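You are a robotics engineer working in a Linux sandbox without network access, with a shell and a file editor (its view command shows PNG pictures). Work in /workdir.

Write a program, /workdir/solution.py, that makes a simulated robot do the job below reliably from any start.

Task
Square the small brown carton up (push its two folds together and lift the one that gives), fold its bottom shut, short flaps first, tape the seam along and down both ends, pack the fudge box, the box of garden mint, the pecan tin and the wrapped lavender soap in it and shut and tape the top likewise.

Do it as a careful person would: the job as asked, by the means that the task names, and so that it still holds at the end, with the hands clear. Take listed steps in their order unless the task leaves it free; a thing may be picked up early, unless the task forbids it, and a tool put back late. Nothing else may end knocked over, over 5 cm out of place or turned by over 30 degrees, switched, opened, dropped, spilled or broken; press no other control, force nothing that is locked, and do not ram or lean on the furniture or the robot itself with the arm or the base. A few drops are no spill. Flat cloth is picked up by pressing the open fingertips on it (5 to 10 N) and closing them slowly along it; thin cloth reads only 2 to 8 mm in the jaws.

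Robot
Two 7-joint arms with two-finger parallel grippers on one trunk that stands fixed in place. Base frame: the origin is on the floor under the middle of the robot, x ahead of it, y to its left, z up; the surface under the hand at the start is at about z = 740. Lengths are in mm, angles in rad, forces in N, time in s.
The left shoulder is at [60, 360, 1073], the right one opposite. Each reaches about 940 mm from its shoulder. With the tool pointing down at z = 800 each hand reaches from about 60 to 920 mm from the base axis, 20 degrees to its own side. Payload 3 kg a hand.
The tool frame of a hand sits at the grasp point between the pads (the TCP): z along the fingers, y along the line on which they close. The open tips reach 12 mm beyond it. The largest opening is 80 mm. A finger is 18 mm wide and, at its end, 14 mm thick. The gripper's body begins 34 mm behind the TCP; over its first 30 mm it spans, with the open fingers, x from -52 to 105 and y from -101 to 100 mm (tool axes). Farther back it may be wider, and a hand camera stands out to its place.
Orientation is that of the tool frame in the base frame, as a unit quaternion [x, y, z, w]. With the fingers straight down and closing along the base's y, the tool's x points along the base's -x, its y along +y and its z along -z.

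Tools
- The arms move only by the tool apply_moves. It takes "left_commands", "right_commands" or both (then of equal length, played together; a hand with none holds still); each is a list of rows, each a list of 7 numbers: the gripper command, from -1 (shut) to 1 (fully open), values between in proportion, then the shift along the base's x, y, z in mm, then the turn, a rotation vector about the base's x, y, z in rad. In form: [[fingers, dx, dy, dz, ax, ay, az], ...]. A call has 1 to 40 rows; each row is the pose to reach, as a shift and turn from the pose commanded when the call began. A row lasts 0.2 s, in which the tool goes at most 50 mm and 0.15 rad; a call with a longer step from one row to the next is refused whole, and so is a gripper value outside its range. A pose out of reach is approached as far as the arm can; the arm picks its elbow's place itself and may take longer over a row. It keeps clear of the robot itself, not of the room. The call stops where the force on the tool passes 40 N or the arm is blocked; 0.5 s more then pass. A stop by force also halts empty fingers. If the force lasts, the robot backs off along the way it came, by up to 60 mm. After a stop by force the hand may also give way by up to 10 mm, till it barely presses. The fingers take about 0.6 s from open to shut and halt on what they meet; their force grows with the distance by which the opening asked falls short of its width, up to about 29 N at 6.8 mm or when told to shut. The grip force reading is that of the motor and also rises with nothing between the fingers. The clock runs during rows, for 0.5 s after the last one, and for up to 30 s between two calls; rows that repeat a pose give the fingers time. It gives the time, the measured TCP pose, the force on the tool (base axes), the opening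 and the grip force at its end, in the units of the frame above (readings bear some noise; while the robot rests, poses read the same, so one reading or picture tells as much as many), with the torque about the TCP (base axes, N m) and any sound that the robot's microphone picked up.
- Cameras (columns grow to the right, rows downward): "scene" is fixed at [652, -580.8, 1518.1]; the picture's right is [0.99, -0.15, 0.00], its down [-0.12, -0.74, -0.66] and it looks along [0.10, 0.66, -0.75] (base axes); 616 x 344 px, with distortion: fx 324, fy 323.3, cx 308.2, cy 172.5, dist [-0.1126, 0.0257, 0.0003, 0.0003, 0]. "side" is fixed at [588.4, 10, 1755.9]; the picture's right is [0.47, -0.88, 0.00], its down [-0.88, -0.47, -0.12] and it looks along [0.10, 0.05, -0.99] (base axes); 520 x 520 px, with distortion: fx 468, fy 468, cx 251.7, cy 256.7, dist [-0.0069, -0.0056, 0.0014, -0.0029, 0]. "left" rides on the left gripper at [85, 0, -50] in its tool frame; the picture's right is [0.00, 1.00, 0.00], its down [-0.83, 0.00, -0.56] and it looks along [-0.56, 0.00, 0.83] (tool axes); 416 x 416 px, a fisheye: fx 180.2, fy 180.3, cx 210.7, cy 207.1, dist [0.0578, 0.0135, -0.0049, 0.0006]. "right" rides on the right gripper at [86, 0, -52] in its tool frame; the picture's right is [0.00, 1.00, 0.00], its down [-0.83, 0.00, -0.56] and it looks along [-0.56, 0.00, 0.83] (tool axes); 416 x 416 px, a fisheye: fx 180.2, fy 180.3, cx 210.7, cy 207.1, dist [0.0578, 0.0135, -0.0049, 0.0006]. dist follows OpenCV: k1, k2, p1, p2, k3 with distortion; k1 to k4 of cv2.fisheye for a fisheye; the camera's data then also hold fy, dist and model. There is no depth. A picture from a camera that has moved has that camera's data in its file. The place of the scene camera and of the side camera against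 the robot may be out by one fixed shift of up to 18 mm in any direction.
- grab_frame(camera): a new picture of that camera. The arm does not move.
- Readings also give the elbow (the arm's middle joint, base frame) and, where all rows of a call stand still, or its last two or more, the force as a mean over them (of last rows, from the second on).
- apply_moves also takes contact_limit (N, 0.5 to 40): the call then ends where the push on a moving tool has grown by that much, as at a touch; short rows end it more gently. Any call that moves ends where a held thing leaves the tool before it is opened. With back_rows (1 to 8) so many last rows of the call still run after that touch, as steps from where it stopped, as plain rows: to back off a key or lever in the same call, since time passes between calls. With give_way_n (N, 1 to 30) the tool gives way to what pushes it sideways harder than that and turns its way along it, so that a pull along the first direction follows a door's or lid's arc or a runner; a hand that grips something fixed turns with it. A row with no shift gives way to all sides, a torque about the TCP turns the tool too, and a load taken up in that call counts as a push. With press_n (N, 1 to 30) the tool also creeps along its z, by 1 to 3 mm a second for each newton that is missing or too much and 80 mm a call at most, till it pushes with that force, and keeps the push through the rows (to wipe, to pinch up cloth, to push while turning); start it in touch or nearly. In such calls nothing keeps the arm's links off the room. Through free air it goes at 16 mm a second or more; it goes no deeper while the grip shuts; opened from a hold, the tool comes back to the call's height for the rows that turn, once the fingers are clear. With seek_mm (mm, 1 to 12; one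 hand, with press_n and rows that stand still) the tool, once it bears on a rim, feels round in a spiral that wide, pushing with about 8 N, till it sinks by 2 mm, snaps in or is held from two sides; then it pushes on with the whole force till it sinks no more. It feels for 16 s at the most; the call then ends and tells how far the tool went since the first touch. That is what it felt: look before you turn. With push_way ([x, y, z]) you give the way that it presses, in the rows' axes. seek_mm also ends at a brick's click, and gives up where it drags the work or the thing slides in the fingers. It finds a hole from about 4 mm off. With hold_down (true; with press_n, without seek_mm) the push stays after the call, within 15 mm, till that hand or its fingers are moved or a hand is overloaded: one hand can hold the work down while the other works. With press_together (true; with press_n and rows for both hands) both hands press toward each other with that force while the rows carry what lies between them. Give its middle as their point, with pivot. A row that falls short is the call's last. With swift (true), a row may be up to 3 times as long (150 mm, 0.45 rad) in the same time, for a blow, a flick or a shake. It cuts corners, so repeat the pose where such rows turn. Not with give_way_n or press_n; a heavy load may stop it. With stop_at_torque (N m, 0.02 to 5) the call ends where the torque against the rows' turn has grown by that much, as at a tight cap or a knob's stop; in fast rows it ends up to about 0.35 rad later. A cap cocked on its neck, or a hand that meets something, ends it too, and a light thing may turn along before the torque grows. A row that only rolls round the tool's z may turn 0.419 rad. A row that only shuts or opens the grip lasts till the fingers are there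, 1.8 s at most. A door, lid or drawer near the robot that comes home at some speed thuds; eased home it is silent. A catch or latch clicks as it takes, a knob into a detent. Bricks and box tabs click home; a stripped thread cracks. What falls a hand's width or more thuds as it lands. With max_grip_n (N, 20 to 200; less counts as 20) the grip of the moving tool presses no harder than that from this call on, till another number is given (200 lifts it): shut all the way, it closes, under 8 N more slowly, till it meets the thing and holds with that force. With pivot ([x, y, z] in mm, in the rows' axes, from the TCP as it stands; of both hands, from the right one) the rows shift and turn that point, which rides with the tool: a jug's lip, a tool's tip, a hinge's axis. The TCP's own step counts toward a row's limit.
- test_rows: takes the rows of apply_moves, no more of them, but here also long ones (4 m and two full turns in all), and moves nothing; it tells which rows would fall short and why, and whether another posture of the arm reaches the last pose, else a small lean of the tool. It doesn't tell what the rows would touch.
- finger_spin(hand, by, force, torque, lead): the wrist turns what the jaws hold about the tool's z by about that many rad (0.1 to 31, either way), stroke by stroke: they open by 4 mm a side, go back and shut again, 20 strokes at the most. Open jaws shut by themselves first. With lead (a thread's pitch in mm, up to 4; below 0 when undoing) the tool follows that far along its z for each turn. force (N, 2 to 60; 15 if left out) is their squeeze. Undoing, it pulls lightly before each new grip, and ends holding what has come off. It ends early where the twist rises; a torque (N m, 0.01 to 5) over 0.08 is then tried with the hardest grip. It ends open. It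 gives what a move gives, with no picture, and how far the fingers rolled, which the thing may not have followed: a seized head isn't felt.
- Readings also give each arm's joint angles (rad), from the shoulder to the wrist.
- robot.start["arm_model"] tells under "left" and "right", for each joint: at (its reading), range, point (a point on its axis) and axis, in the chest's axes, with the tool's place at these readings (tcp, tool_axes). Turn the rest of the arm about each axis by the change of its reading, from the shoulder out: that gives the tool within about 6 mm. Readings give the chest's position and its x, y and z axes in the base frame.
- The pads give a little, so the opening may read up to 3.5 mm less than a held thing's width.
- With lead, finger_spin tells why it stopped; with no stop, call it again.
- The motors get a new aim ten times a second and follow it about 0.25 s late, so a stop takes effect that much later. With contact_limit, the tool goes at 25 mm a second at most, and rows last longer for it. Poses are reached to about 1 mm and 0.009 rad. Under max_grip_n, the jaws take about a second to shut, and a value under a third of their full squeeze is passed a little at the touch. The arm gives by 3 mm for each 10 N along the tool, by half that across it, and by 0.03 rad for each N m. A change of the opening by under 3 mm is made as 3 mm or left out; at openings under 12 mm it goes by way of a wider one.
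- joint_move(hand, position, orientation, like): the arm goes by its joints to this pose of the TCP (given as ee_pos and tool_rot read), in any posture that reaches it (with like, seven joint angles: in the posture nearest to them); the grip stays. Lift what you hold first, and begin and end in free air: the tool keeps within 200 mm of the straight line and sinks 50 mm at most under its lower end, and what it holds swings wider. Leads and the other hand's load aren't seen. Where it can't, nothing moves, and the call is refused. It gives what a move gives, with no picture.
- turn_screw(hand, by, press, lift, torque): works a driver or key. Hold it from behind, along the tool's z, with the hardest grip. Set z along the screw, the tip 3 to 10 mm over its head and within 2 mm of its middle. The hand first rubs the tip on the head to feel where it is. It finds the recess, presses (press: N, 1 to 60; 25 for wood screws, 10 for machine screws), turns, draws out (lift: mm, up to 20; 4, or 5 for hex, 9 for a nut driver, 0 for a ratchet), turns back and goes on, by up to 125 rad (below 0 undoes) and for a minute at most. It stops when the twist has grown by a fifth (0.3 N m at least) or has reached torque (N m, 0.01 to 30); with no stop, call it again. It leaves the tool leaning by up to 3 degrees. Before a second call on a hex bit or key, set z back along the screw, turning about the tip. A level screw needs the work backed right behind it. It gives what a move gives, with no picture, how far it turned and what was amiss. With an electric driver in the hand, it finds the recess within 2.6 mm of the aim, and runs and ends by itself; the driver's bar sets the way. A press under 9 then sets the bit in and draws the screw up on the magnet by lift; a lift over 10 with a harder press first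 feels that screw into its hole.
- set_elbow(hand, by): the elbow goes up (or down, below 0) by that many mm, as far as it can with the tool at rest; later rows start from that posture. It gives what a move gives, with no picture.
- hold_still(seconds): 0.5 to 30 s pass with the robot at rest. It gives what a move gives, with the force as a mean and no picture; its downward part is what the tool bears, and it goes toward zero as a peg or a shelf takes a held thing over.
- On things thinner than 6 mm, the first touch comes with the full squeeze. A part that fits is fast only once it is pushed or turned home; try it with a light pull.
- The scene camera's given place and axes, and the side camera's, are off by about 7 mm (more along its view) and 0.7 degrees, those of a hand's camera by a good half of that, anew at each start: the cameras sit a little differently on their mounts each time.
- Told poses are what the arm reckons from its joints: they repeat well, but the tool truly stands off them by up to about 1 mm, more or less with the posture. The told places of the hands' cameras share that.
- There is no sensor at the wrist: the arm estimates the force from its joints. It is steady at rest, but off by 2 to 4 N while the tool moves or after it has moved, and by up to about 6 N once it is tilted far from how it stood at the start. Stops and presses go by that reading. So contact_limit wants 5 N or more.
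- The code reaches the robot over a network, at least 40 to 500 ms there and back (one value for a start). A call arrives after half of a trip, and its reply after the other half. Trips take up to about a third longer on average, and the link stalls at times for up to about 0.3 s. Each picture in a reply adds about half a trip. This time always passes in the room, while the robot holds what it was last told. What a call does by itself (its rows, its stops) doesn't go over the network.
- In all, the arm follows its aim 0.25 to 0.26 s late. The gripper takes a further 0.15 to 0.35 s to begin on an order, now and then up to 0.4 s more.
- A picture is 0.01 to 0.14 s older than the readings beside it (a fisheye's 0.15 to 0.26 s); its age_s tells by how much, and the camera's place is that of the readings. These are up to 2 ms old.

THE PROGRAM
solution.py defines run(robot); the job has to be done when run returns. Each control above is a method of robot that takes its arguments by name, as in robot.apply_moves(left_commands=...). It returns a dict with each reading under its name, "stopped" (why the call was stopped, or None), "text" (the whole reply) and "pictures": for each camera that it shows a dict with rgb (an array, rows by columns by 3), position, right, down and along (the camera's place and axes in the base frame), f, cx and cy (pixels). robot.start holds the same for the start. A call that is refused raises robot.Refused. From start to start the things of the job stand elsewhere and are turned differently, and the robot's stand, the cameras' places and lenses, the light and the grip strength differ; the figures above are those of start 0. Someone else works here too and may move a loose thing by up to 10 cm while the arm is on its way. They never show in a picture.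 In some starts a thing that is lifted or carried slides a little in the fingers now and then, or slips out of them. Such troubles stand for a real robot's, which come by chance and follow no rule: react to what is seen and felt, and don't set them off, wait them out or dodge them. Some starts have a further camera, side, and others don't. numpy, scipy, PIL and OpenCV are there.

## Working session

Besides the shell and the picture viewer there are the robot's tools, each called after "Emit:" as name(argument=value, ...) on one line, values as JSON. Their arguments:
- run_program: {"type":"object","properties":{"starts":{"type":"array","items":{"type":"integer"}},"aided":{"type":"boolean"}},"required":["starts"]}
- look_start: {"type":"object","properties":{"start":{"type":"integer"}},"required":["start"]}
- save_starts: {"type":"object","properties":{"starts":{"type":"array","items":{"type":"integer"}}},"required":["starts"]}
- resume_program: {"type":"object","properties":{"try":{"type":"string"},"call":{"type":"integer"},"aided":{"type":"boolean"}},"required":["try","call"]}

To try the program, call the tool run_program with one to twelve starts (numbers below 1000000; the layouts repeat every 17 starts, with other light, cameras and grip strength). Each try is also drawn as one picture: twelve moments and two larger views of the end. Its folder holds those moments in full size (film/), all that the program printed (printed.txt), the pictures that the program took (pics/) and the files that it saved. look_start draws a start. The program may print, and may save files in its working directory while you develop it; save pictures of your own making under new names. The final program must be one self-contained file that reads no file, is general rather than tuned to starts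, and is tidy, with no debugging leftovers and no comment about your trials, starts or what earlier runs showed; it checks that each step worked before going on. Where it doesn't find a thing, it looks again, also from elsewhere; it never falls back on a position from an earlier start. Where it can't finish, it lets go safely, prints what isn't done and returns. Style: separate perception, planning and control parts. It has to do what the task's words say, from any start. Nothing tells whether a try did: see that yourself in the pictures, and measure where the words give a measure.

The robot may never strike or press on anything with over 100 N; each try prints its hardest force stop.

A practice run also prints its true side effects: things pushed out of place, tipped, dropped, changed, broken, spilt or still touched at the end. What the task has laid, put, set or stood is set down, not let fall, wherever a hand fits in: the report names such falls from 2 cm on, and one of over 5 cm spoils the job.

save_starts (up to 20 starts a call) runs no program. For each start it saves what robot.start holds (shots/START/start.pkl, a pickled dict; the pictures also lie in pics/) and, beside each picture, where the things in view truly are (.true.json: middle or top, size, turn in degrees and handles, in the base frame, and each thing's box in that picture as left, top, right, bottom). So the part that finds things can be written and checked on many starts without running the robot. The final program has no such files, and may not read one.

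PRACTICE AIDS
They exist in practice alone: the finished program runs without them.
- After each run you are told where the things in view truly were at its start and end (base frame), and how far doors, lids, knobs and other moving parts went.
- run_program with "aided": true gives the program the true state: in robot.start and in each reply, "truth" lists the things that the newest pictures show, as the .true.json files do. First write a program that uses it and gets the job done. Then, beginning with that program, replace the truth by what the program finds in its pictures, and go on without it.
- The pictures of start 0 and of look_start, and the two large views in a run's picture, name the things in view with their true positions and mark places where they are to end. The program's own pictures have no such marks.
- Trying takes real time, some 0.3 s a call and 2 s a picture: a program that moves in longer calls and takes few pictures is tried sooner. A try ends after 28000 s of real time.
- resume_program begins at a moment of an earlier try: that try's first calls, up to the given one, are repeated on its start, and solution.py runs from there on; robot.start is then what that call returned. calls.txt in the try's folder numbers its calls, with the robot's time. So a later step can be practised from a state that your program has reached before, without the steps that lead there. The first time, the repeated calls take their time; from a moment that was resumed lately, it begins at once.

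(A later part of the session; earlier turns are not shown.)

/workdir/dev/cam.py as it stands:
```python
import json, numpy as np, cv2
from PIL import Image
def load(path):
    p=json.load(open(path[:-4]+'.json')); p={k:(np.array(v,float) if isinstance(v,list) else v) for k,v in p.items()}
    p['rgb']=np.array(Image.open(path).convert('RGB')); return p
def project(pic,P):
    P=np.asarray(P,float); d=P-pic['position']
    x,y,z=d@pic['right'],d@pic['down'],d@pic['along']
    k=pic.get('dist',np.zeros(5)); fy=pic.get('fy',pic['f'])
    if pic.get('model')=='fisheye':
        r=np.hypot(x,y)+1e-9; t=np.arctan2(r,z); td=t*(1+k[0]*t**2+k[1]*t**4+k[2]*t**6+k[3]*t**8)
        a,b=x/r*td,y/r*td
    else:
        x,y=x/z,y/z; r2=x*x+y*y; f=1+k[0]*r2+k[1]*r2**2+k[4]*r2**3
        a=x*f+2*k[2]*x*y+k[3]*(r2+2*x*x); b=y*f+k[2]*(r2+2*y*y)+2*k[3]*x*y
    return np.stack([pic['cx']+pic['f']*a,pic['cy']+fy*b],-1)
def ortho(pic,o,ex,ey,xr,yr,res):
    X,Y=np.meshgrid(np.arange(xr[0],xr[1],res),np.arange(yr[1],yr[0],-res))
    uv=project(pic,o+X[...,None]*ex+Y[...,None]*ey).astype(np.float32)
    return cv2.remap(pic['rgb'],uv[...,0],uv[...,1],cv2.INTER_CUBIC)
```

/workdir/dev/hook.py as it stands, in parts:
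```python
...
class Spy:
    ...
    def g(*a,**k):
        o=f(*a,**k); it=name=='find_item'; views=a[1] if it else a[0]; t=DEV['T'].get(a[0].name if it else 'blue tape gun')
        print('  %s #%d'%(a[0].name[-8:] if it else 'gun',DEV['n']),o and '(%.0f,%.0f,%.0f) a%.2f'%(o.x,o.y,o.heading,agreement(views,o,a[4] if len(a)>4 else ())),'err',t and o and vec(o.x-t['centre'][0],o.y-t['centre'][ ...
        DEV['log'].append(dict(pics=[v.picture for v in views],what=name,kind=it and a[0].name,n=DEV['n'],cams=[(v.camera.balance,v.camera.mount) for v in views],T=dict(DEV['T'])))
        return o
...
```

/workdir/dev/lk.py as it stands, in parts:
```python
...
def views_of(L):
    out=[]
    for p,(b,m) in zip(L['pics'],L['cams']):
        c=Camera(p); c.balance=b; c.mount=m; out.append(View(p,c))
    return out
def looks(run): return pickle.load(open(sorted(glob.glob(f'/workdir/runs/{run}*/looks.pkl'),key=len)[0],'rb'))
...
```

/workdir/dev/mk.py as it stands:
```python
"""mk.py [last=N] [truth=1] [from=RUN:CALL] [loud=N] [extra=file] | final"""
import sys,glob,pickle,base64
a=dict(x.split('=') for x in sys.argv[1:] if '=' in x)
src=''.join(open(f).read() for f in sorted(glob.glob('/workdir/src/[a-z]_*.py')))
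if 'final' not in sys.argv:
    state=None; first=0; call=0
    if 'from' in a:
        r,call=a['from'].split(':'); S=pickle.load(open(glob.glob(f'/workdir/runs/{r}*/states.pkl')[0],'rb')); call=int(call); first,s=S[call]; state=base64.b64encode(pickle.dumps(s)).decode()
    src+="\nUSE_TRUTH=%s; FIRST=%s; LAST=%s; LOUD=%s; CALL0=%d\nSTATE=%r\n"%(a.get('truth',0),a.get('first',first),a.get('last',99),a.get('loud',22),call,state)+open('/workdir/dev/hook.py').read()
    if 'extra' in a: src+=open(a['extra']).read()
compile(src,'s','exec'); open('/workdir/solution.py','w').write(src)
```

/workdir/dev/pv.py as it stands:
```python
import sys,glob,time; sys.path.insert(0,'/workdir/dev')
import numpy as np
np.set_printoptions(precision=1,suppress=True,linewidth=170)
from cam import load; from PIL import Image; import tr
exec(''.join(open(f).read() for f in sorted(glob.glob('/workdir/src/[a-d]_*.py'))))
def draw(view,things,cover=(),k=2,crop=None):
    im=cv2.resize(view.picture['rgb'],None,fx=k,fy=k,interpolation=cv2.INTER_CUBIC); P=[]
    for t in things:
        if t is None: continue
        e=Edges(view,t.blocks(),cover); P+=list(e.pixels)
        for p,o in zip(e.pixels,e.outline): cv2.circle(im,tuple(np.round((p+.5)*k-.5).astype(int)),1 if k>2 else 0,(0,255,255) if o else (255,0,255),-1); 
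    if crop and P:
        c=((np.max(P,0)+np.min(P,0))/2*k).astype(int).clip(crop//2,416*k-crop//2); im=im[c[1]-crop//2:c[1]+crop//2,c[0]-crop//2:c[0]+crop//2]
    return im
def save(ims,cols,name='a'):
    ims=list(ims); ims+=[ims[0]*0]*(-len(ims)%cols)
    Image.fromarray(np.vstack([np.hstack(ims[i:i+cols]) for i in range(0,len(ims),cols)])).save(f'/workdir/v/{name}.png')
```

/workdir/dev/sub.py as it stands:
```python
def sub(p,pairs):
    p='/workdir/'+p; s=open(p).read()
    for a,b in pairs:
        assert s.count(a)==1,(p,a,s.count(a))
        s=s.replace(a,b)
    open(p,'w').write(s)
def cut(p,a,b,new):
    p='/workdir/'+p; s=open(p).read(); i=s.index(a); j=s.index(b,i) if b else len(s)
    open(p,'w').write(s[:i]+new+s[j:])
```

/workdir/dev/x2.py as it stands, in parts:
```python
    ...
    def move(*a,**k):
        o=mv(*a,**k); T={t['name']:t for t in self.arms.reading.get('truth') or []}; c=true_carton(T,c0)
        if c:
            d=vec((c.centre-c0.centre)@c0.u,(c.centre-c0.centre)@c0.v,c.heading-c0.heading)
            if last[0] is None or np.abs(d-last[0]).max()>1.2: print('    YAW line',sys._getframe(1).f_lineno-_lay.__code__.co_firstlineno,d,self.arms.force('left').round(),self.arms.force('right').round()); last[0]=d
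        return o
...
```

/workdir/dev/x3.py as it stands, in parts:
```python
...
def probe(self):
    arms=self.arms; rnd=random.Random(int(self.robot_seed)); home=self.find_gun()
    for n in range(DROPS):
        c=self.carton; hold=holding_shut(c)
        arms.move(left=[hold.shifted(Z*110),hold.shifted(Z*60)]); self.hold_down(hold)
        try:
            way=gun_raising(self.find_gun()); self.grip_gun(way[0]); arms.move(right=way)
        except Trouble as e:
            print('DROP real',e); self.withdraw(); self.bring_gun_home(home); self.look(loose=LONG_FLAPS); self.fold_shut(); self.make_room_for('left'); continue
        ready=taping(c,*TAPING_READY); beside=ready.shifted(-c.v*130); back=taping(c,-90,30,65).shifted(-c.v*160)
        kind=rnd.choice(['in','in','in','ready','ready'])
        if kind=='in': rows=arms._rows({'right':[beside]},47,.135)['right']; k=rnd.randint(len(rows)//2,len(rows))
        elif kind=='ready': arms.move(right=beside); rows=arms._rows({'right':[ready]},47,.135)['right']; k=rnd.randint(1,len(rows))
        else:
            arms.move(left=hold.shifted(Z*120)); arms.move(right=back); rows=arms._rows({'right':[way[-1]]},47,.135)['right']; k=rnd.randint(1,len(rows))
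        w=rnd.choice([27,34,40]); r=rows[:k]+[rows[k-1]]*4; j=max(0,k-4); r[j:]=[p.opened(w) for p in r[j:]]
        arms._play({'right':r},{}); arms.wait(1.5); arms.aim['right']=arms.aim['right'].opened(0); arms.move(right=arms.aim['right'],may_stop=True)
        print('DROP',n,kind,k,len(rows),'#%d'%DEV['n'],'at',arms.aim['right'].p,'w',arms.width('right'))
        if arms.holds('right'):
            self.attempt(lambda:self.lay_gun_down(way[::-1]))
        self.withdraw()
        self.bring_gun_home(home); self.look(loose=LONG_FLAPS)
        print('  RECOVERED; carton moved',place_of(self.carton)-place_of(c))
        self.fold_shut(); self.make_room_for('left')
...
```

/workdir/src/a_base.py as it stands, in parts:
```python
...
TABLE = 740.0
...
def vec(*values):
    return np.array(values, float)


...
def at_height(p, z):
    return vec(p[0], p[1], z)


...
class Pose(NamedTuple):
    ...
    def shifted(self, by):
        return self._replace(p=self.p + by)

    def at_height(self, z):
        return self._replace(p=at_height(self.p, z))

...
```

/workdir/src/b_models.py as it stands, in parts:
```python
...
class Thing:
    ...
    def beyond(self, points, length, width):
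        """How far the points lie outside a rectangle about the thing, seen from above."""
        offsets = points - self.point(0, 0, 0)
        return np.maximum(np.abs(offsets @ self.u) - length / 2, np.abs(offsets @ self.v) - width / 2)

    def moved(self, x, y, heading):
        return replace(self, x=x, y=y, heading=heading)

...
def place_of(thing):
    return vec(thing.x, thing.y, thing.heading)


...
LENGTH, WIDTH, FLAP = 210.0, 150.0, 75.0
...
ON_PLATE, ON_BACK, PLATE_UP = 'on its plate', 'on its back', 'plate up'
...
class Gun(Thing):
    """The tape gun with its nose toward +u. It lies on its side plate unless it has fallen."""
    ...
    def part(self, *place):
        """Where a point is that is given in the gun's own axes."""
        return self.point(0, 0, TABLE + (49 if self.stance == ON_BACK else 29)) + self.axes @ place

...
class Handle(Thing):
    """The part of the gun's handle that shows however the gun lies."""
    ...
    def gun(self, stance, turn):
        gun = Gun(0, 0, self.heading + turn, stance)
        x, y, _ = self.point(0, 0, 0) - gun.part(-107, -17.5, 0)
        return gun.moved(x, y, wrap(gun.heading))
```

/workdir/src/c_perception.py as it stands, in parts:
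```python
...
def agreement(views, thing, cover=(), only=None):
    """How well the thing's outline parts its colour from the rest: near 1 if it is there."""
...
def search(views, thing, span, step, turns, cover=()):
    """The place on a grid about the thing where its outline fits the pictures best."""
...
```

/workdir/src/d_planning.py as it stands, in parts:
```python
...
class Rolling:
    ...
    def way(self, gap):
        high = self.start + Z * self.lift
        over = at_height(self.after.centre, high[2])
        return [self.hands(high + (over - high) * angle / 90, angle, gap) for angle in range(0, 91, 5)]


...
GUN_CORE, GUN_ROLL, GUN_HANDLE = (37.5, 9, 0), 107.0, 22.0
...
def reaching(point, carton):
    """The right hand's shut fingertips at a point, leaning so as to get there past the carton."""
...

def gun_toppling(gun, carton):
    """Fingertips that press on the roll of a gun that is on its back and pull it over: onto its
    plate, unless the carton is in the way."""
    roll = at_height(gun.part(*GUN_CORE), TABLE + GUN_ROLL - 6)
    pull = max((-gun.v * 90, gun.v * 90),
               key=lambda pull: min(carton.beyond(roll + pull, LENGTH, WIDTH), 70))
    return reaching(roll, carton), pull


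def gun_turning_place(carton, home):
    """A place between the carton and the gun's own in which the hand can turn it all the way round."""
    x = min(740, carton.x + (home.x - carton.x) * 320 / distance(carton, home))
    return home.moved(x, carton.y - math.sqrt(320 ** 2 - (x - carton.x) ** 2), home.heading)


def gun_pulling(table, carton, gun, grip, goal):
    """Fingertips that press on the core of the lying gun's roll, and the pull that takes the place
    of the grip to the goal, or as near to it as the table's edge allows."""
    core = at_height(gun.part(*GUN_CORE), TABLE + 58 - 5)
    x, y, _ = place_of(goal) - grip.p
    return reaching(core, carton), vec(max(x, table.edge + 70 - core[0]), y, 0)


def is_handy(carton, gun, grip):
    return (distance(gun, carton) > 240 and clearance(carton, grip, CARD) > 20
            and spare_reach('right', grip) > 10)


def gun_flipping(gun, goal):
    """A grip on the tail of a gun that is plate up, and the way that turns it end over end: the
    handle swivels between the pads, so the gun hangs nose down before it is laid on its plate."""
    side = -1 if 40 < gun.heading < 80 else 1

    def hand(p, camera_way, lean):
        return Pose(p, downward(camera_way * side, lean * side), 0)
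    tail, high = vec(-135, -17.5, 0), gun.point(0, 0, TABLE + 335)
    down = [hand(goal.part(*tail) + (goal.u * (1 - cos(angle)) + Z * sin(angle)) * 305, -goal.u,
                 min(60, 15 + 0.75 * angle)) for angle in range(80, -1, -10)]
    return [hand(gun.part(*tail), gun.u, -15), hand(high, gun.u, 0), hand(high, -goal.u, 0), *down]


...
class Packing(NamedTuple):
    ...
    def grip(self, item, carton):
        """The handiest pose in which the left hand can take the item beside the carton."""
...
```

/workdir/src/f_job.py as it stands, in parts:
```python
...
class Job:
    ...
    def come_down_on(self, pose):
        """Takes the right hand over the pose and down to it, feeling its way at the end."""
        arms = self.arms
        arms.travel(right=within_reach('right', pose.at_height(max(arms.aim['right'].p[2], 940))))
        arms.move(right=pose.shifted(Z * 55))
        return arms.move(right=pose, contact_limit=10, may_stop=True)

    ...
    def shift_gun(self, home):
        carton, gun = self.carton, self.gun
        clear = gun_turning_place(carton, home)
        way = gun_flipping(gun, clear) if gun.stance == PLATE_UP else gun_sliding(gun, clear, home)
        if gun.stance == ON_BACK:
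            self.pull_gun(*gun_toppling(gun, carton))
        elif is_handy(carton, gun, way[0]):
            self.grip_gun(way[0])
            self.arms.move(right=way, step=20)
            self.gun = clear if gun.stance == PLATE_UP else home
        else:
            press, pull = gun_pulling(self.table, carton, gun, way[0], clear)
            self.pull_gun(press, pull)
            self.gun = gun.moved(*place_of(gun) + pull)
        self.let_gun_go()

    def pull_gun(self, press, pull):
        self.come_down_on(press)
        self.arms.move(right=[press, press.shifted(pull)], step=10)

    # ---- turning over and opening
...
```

```bash
cd /workdir; for s in 51 54 62 64; do echo "== $s"; grep -v '^ *$' runs/098_start$s/printed.txt | tail -12 | cut -c1-170; done; echo; grep -v '^ *$' runs/098_start60/printed.txt | tail -22 | cut -c1-170
```

```text
== 51
    #323 tape gun in hand [-34.   17.4  -2.5] w22.0 
    #326 probe:2234 F[ 0  1 12][-2  0  0] w79.2,40.3  heard: thud
DROP 4 ready 3 3 #328 at [ 894.8 -187.5 1030.6] w 0.0
    #333 locate:1548 F[1 0 1][-2  0  0] w80.0,80.0  right hand out of reach, approached as far as the arm can: row 6 (row 6: joint 7 at its end (1 is at the shoul
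    #334 jm travel right [0.0, 0.8, -0.1, 1.2, 1.6, 1.3, 2.1] -> [ 0.1  0.7 -0.3  1.1  0.2  1.3 -0.1] 
  gun #338 None err None ([1008.0, -340.0, 767.0], [726.0, 809.0], 175)
  gun #340 (1005,-346,-180) a0.76 err [-3.3 -5.6 -0.6] ('', [726.0, 809.0], 175)
  gun #345 None err None ([1011.0, -344.0, 767.0], [727.0, 807.0], 176)
  gun #347 (1007,-351,-181) a0.75 err [-3.6 -7.1 -0.7] ('', [727.0, 807.0], 176)
  gun #352 None err None ([1012.0, -349.0, 767.0], [727.0, 807.0], 176)
  gun #354 (1005,-352,-181) a0.74 err [-7.4 -3.3 -1.3] ('', [727.0, 807.0], 176)
FAILED the tape gun is not to be seen from close by
== 54
  gun #220 None err None ([562.0, -432.0, 781.0], [643.0, 919.0], 90)
  gun #222 (585,-434,-4) a0.58 err [23.4 -2.4 -5.5] ('', [643.0, 919.0], 90)
  gun #227 None err None ([562.0, -432.0, 781.0], [643.0, 919.0], 90)
  gun #229 (566,-431,-5) a0.55 err [ 4.4  0.6 -5.9] ('', [643.0, 919.0], 90)
  gun #234 (560,-432,0) a0.44 err [-1.8  0.4 -1. ] ('', [643.0, 919.0], 90)
   shift on its back [ 560.2 -431.6    0. ] beyond 237
    #237 come_down_on:1905 F[-2 -2  1][-2 -1  2] w79.8,0.0 stopped in row 4 (right hand): the force on the tool changed by as much as was asked; the 
  gun #245 None err None ([548.0, -527.0, 781.0], [643.0, 919.0], 90)
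  gun #247 None err None ([548.0, -527.0, 781.0], [643.0, 919.0], 90)
  gun #249 None err None ([548.0, -527.0, 781.0], [643.0, 919.0], 90)
  gun #251 None err None ([548.0, -527.0, 781.0], [643.0, 919.0], 90)
FAILED the tape gun is not to be seen
== 62
DROP 2 ready 3 3 #257 at [ 833.4 -226.2 1030.6] w 0.0
    #262 locate:1548 F[0 0 0][-2 -1  0] w80.0,79.6  right hand out of reach, approached as far as the arm can: row 7 (row 7: joint 7 at its end (1 is at the shoul
    #263 jm travel right [0.2, 0.6, -0.4, 1.5, 1.6, 1.4, 2.1] -> [-0.1  0.7 -0.2  1.2  0.1  1.3 -0.8] 
  gun #267 None err None ([933.0, -242.0, 816.0], [701.0, 931.0], 90)
  gun #269 (1065,-264,149) a0.73 err [132.2 -22.1   3.4] ('', [701.0, 931.0], 90)
  gun #274 None err None ([933.0, -242.0, 816.0], [701.0, 931.0], 90)
  gun #276 None err None ([933.0, -242.0, 816.0], [701.0, 931.0], 90)
  gun #278 (1069,-253,153) a0.70 err [136.2 -10.9   7. ] ('', [701.0, 931.0], 90)
  gun #283 None err None ([933.0, -242.0, 816.0], [701.0, 931.0], 90)
  gun #285 None err None ([933.0, -242.0, 816.0], [701.0, 931.0], 90)
  gun #287 (1069,-253,153) a0.69 err [136.3 -10.5   6.7] ('', [701.0, 931.0], 90)
FAILED the tape gun is not to be seen from close by
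== 64
  RECOVERED; carton moved [-0.3 -0.4  0.2]
  gun #293 (728,-525,4) a0.91 err [-3.1  1.5 -0.5] ('', [740.0, 798.0], 0)
    #297 tape gun in hand [-35.8  16.6  -1.4] w21.8 
    #300 probe:2234 F[ 1  5 15][-1  0  3] w79.2,40.0  heard: thud
DROP 3 ready 3 3 #302 at [ 841.7 -224.4 1030.6] w 0.0
    #307 locate:1548 F[1 2 1][-1  1  2] w79.5,79.9  right hand out of reach, approached as far as the arm can: row 6 (row 6: joint 7 at its end (1 is at the shoul
    #308 jm travel right [-0.0, 0.7, -0.2, 1.5, 1.5, 1.3, 2.1] -> [ 0.   0.6 -0.3  1.3  0.2  1.2 -0.4] 
  gun #312 None err None ([879.0, -284.0, 818.0], [693.0, 942.0], 90)
  gun #314 None err None ([879.0, -284.0, 818.0], [693.0, 942.0], 90)
  gun #316 None err None ([879.0, -284.0, 818.0], [693.0, 942.0], 90)
  gun #318 None err None ([879.0, -284.0, 818.0], [693.0, 942.0], 90)
FAILED the tape gun is not to be seen

    #262 tape gun in hand [-44.3  17.2  -1.8] w22.0 
  gun #270 (721,-474,27) a0.85 err [0.8 0.8 0.1] ('', [740.0, 798.0], 0)
  look #273 t564 laps(626,-110,-22) c88 F[100, 100, 52, 51] a0.72 | true laps(626,-110,-22) c87 F[91, 91, 53, 53] 0.6s
  gun #283 (721,-474,27) a0.91 err [0.6 0.6 0.1] ('', [740.0, 798.0], 0)
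    #287 tape gun in hand [-31.3  16.7  -1.3] w22.0 
    #288 tape gun in hand [-31.6  17.1  19.1] w22.0 SLID
DROP 3 in 8 8 #291 at [ 787.9 -313.  1030.6] w 0.0
    #296 locate:1548 F[-1  1  1][-2  2 -1] w80.0,80.0  right hand out of reach, approached as far as the arm can: row 7 (row 7: joint 7 at its end (1 is at the shoul
    #297 jm travel right [-0.1, 0.5, -0.2, 1.7, 1.4, 1.4, 2.1] -> [-0.   0.5 -0.2  1.5  0.1  1.2 -0.7] 
  gun #301 None err None ([942.0, -290.0, 769.0], [740.0, 798.0], 0)
  gun #303 (940,-287,124) a0.88 err [-2.2  2.8  1.1] ('', [740.0, 798.0], 0)
  gun #308 (943,-290,124) a0.87 err [1.3 0.2 0.6] ('', [740.0, 798.0], 0)
   shift on its plate [ 943.3 -289.8  123.6] beyond 220
    #312 pull_gun:1948 F[-2  0  1][1 4 9] w80.0,0.0  heard: thud, thud
  gun #319 (672,-391,127) a0.93 err [ 2.8 -0.1  0.9] ('', [740.0, 798.0], 0)
   shift on its plate [ 671.8 -391.1  126.9] beyond 157
    #323 tape gun in hand [-48.   16.9  -2.2] w22.0 
  gun #331 (725,-472,27) a0.85 err [-0.   0.7  0.3] ('', [740.0, 798.0], 0)
  look #334 t688 None a0.00 | true None 1.5s
  look #337 t691 None a0.00 | true None 1.5s
  look #340 t696 None a0.00 | true None 1.4s
FAILED the carton is not to be seen
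```

```bash
cd /workdir/dev; cat lk.py; cat > t.py <<'E'
from lk import *
L=[l for l in looks('098_start54') if l.get('what')=='find_gun' and l['n'] in (220,222,227,234,245,247)]
ims=[]
for l in L:
    v=views_of(l); t=l['T']['blue tape gun']; g=Gun(t['centre'][0],t['centre'][1],t['yaw'],ON_BACK)
    print(l['n'],t['yaw'],[round(agreement(v,g,only=[p]),2) for p in (0,1)])
    h=search(v,Handle(700,-400,0),(300,300),8,range(-90,90,10)); print('  handle',h, g.part(-107,-17.5,0))
    ims.append(draw(v[0],g))
save(ims)
E
python t.py
```

```text
from pv import *
import pickle
def views_of(L):
    out=[]
    for p,(b,m) in zip(L['pics'],L['cams']):
        c=Camera(p); c.balance=b; c.mount=m; out.append(View(p,c))
    return out
def looks(run): return pickle.load(open(sorted(glob.glob(f'/workdir/runs/{run}*/looks.pkl'),key=len)[0],'rb'))
def say(c): return '%s(%.0f,%.0f,%.0f) c%.0f F%s'%(c.stance[-4:],c.x,c.y,c.heading,c.corner,[round(a) for a in c.flaps]) if c else 'None'
220 1.0 [np.float32(0.22), np.float32(0.03)]
  handle Handle(x=np.float64(604.0), y=np.float64(-416.0), heading=10) [ 455.5 -433.9  768.8]Traceback (most recent call last):
  File "/workdir/dev/t.py", line 8, in <module>
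    ims.append(draw(v[0],g))
               ~~~~^^^^^^^^
  File "/workdir/dev/pv.py", line 8, in draw
    for t in things:
             ^^^^^^
TypeError: 'Gun' object is not iterable
```

```bash
cd /workdir/dev; cat pv.py; sed -i 's/draw(v\[0\],g)/draw(v[0],[g])/' t.py; python t.py
```

```text
import sys,glob,time; sys.path.insert(0,'/workdir/dev')
import numpy as np
np.set_printoptions(precision=1,suppress=True,linewidth=170)
from cam import load; from PIL import Image; import tr
exec(''.join(open(f).read() for f in sorted(glob.glob('/workdir/src/[a-d]_*.py'))))
def draw(view,things,cover=(),k=2,crop=None):
    im=cv2.resize(view.picture['rgb'],None,fx=k,fy=k,interpolation=cv2.INTER_CUBIC); P=[]
    for t in things:
        if t is None: continue
        e=Edges(view,t.blocks(),cover); P+=list(e.pixels)
        for p,o in zip(e.pixels,e.outline): cv2.circle(im,tuple(np.round((p+.5)*k-.5).astype(int)),1 if k>2 else 0,(0,255,255) if o else (255,0,255),-1); 
    if crop and P:
        c=((np.max(P,0)+np.min(P,0))/2*k).astype(int).clip(crop//2,416*k-crop//2); im=im[c[1]-crop//2:c[1]+crop//2,c[0]-crop//2:c[0]+crop//2]
    return im
def save(ims,cols,name='a'):
    ims=list(ims); ims+=[ims[0]*0]*(-len(ims)%cols)
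    Image.fromarray(np.vstack([np.hstack(ims[i:i+cols]) for i in range(0,len(ims),cols)])).save(f'/workdir/v/{name}.png')
220 1.0 [np.float32(0.22), np.float32(0.03)]
  handle Handle(x=np.float64(604.0), y=np.float64(-416.0), heading=10) [ 455.5 -433.9  768.8]
222 1.0 [np.float32(0.27), np.float32(0.23)]
  handle Handle(x=np.float64(476.0), y=np.float64(-424.0), heading=0) [ 455.5 -433.9  768.8]
227 1.0 [np.float32(0.34), np.float32(0.4)]
  handle Handle(x=np.float64(492.0), y=np.float64(-432.0), heading=10) [ 455.5 -433.9  768.8]
234 1.0 [np.float32(0.45), np.float32(0.32)]
  handle Handle(x=np.float64(492.0), y=np.float64(-424.0), heading=0) [ 455.5 -433.9  768.8]
245 -9.0 [np.float32(0.34), np.float32(0.14)]
  handle Handle(x=np.float64(604.0), y=np.float64(-520.0), heading=-20) [ 442.8 -510.3  768.8]
247 -9.0 [np.float32(0.29), np.float32(0.19)]
  handle Handle(x=np.float64(476.0), y=np.float64(-504.0), heading=-20) [ 442.8 -510.3  768.8]Traceback (most recent call last):
  File "/workdir/dev/t.py", line 9, in <module>
    save(ims)
    ~~~~^^^^^
TypeError: save() missing 1 required positional argument: 'cols'
```

```bash
cd /workdir/dev; sed -i 's/draw(v\[0\],\[g\])/draw(v[0],[g],crop=380)/; s/save(ims)/save(ims,3)/' t.py; python t.py >/dev/null
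```

```text
(no output)
```

View /workdir/v/a.png

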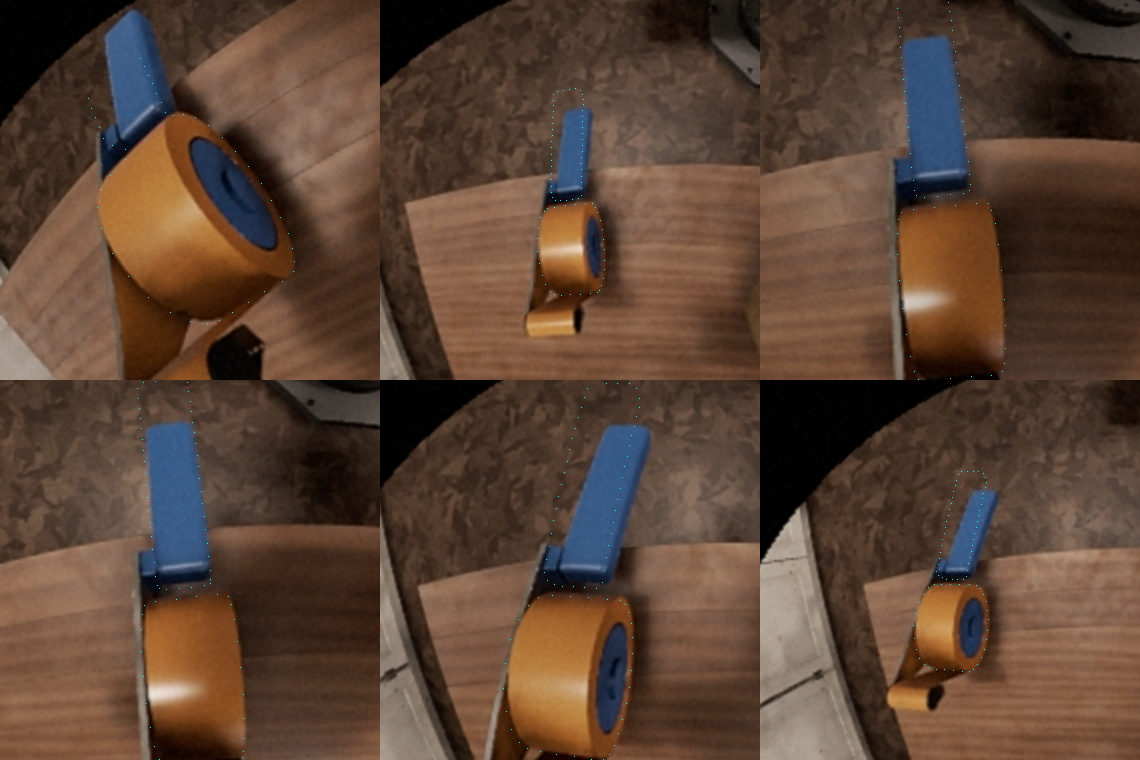

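```bash
cd /workdir/dev; cat > p.py <<'E'
from sub import *
cut('src/d_planning.py','def gun_toppling','def gun_turning_place','''def gun_toppling(carton, gun):
    """Fingertips that press on the roll of a gun that is on its back and pull it over. It only tips
    away from its plate; if the carton is in the way of that, it is slid off from the carton."""
    roll = at_height(gun.part(*GUN_CORE), TABLE + GUN_ROLL - 6)
    spine = roll + np.outer((-160, 0, 110), gun.u)
    pull = max((gun.v * 90, -gun.v * 90),
               key=lambda pull: min(carton.beyond(spine + pull, LENGTH, WIDTH).min(), 60))
    press = reaching(roll, carton)
    return [press, press.shifted(pull)]


''')
cut('src/d_planning.py','def gun_pulling','def is_handy','''def gun_pulling(table, carton, gun, grip, goal):
    """Fingertips that press on the core of the lying gun's roll and pull it clear of the carton, and
    on till the place of the grip is at the goal, or as near to it as the table's edge allows."""
    core = gun.part(*GUN_CORE) + Z * 24.5
    press = reaching(core, carton)
    x, y, _ = place_of(goal) - grip.p
    pull = vec(max(x, table.edge + 70 - core[0]), y, 0)
    return [press, press.shifted(Y * min(y, 0)), press.shifted(pull)]


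''')
sub('src/d_planning.py',[
("    side = -1 if 40 < gun.heading < 80 else 1\n","    side = -1 if 40 < gun.heading % 360 < 215 else 1\n"),
("    return [hand(gun.part(*tail), gun.u, -15), hand(high,","    grip = hand(gun.part(*tail), gun.u, -15 * (side > 0))\n    return [grip, hand(high,"),
])
sub('src/f_job.py',[
("self.pull_gun(*gun_toppling(gun, carton))","self.pull_gun(gun_toppling(carton, gun))"),
("""            press, pull = gun_pulling(self.table, carton, gun, way[0], clear)
            self.pull_gun(press, pull)
            self.gun = gun.moved(*place_of(gun) + pull)
""","""            self.pull_gun(gun_pulling(self.table, carton, gun, way[0], clear))
"""),
("""    def pull_gun(self, press, pull):
        self.come_down_on(press)
        self.arms.move(right=[press, press.shifted(pull)], step=10)
""","""    def pull_gun(self, way):
        self.come_down_on(way[0])
        self.arms.move(right=way, step=10)
        self.gun = self.gun.moved(*place_of(self.gun) + way[-1].p - way[0].p)
"""),
])
E
python p.py; cd ..; python - <<'E'
s=open('/workdir/dev/x3.py').read()
s=s.replace("k=rnd.randint(1,len(rows))\n        else","k=rnd.randint(1,len(rows)-1)\n        else")
open('/workdir/dev/x3.py','w').write(s)
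E
python dev/mk.py last=4 extra=dev/x3.py
```

```text
(no output)
```

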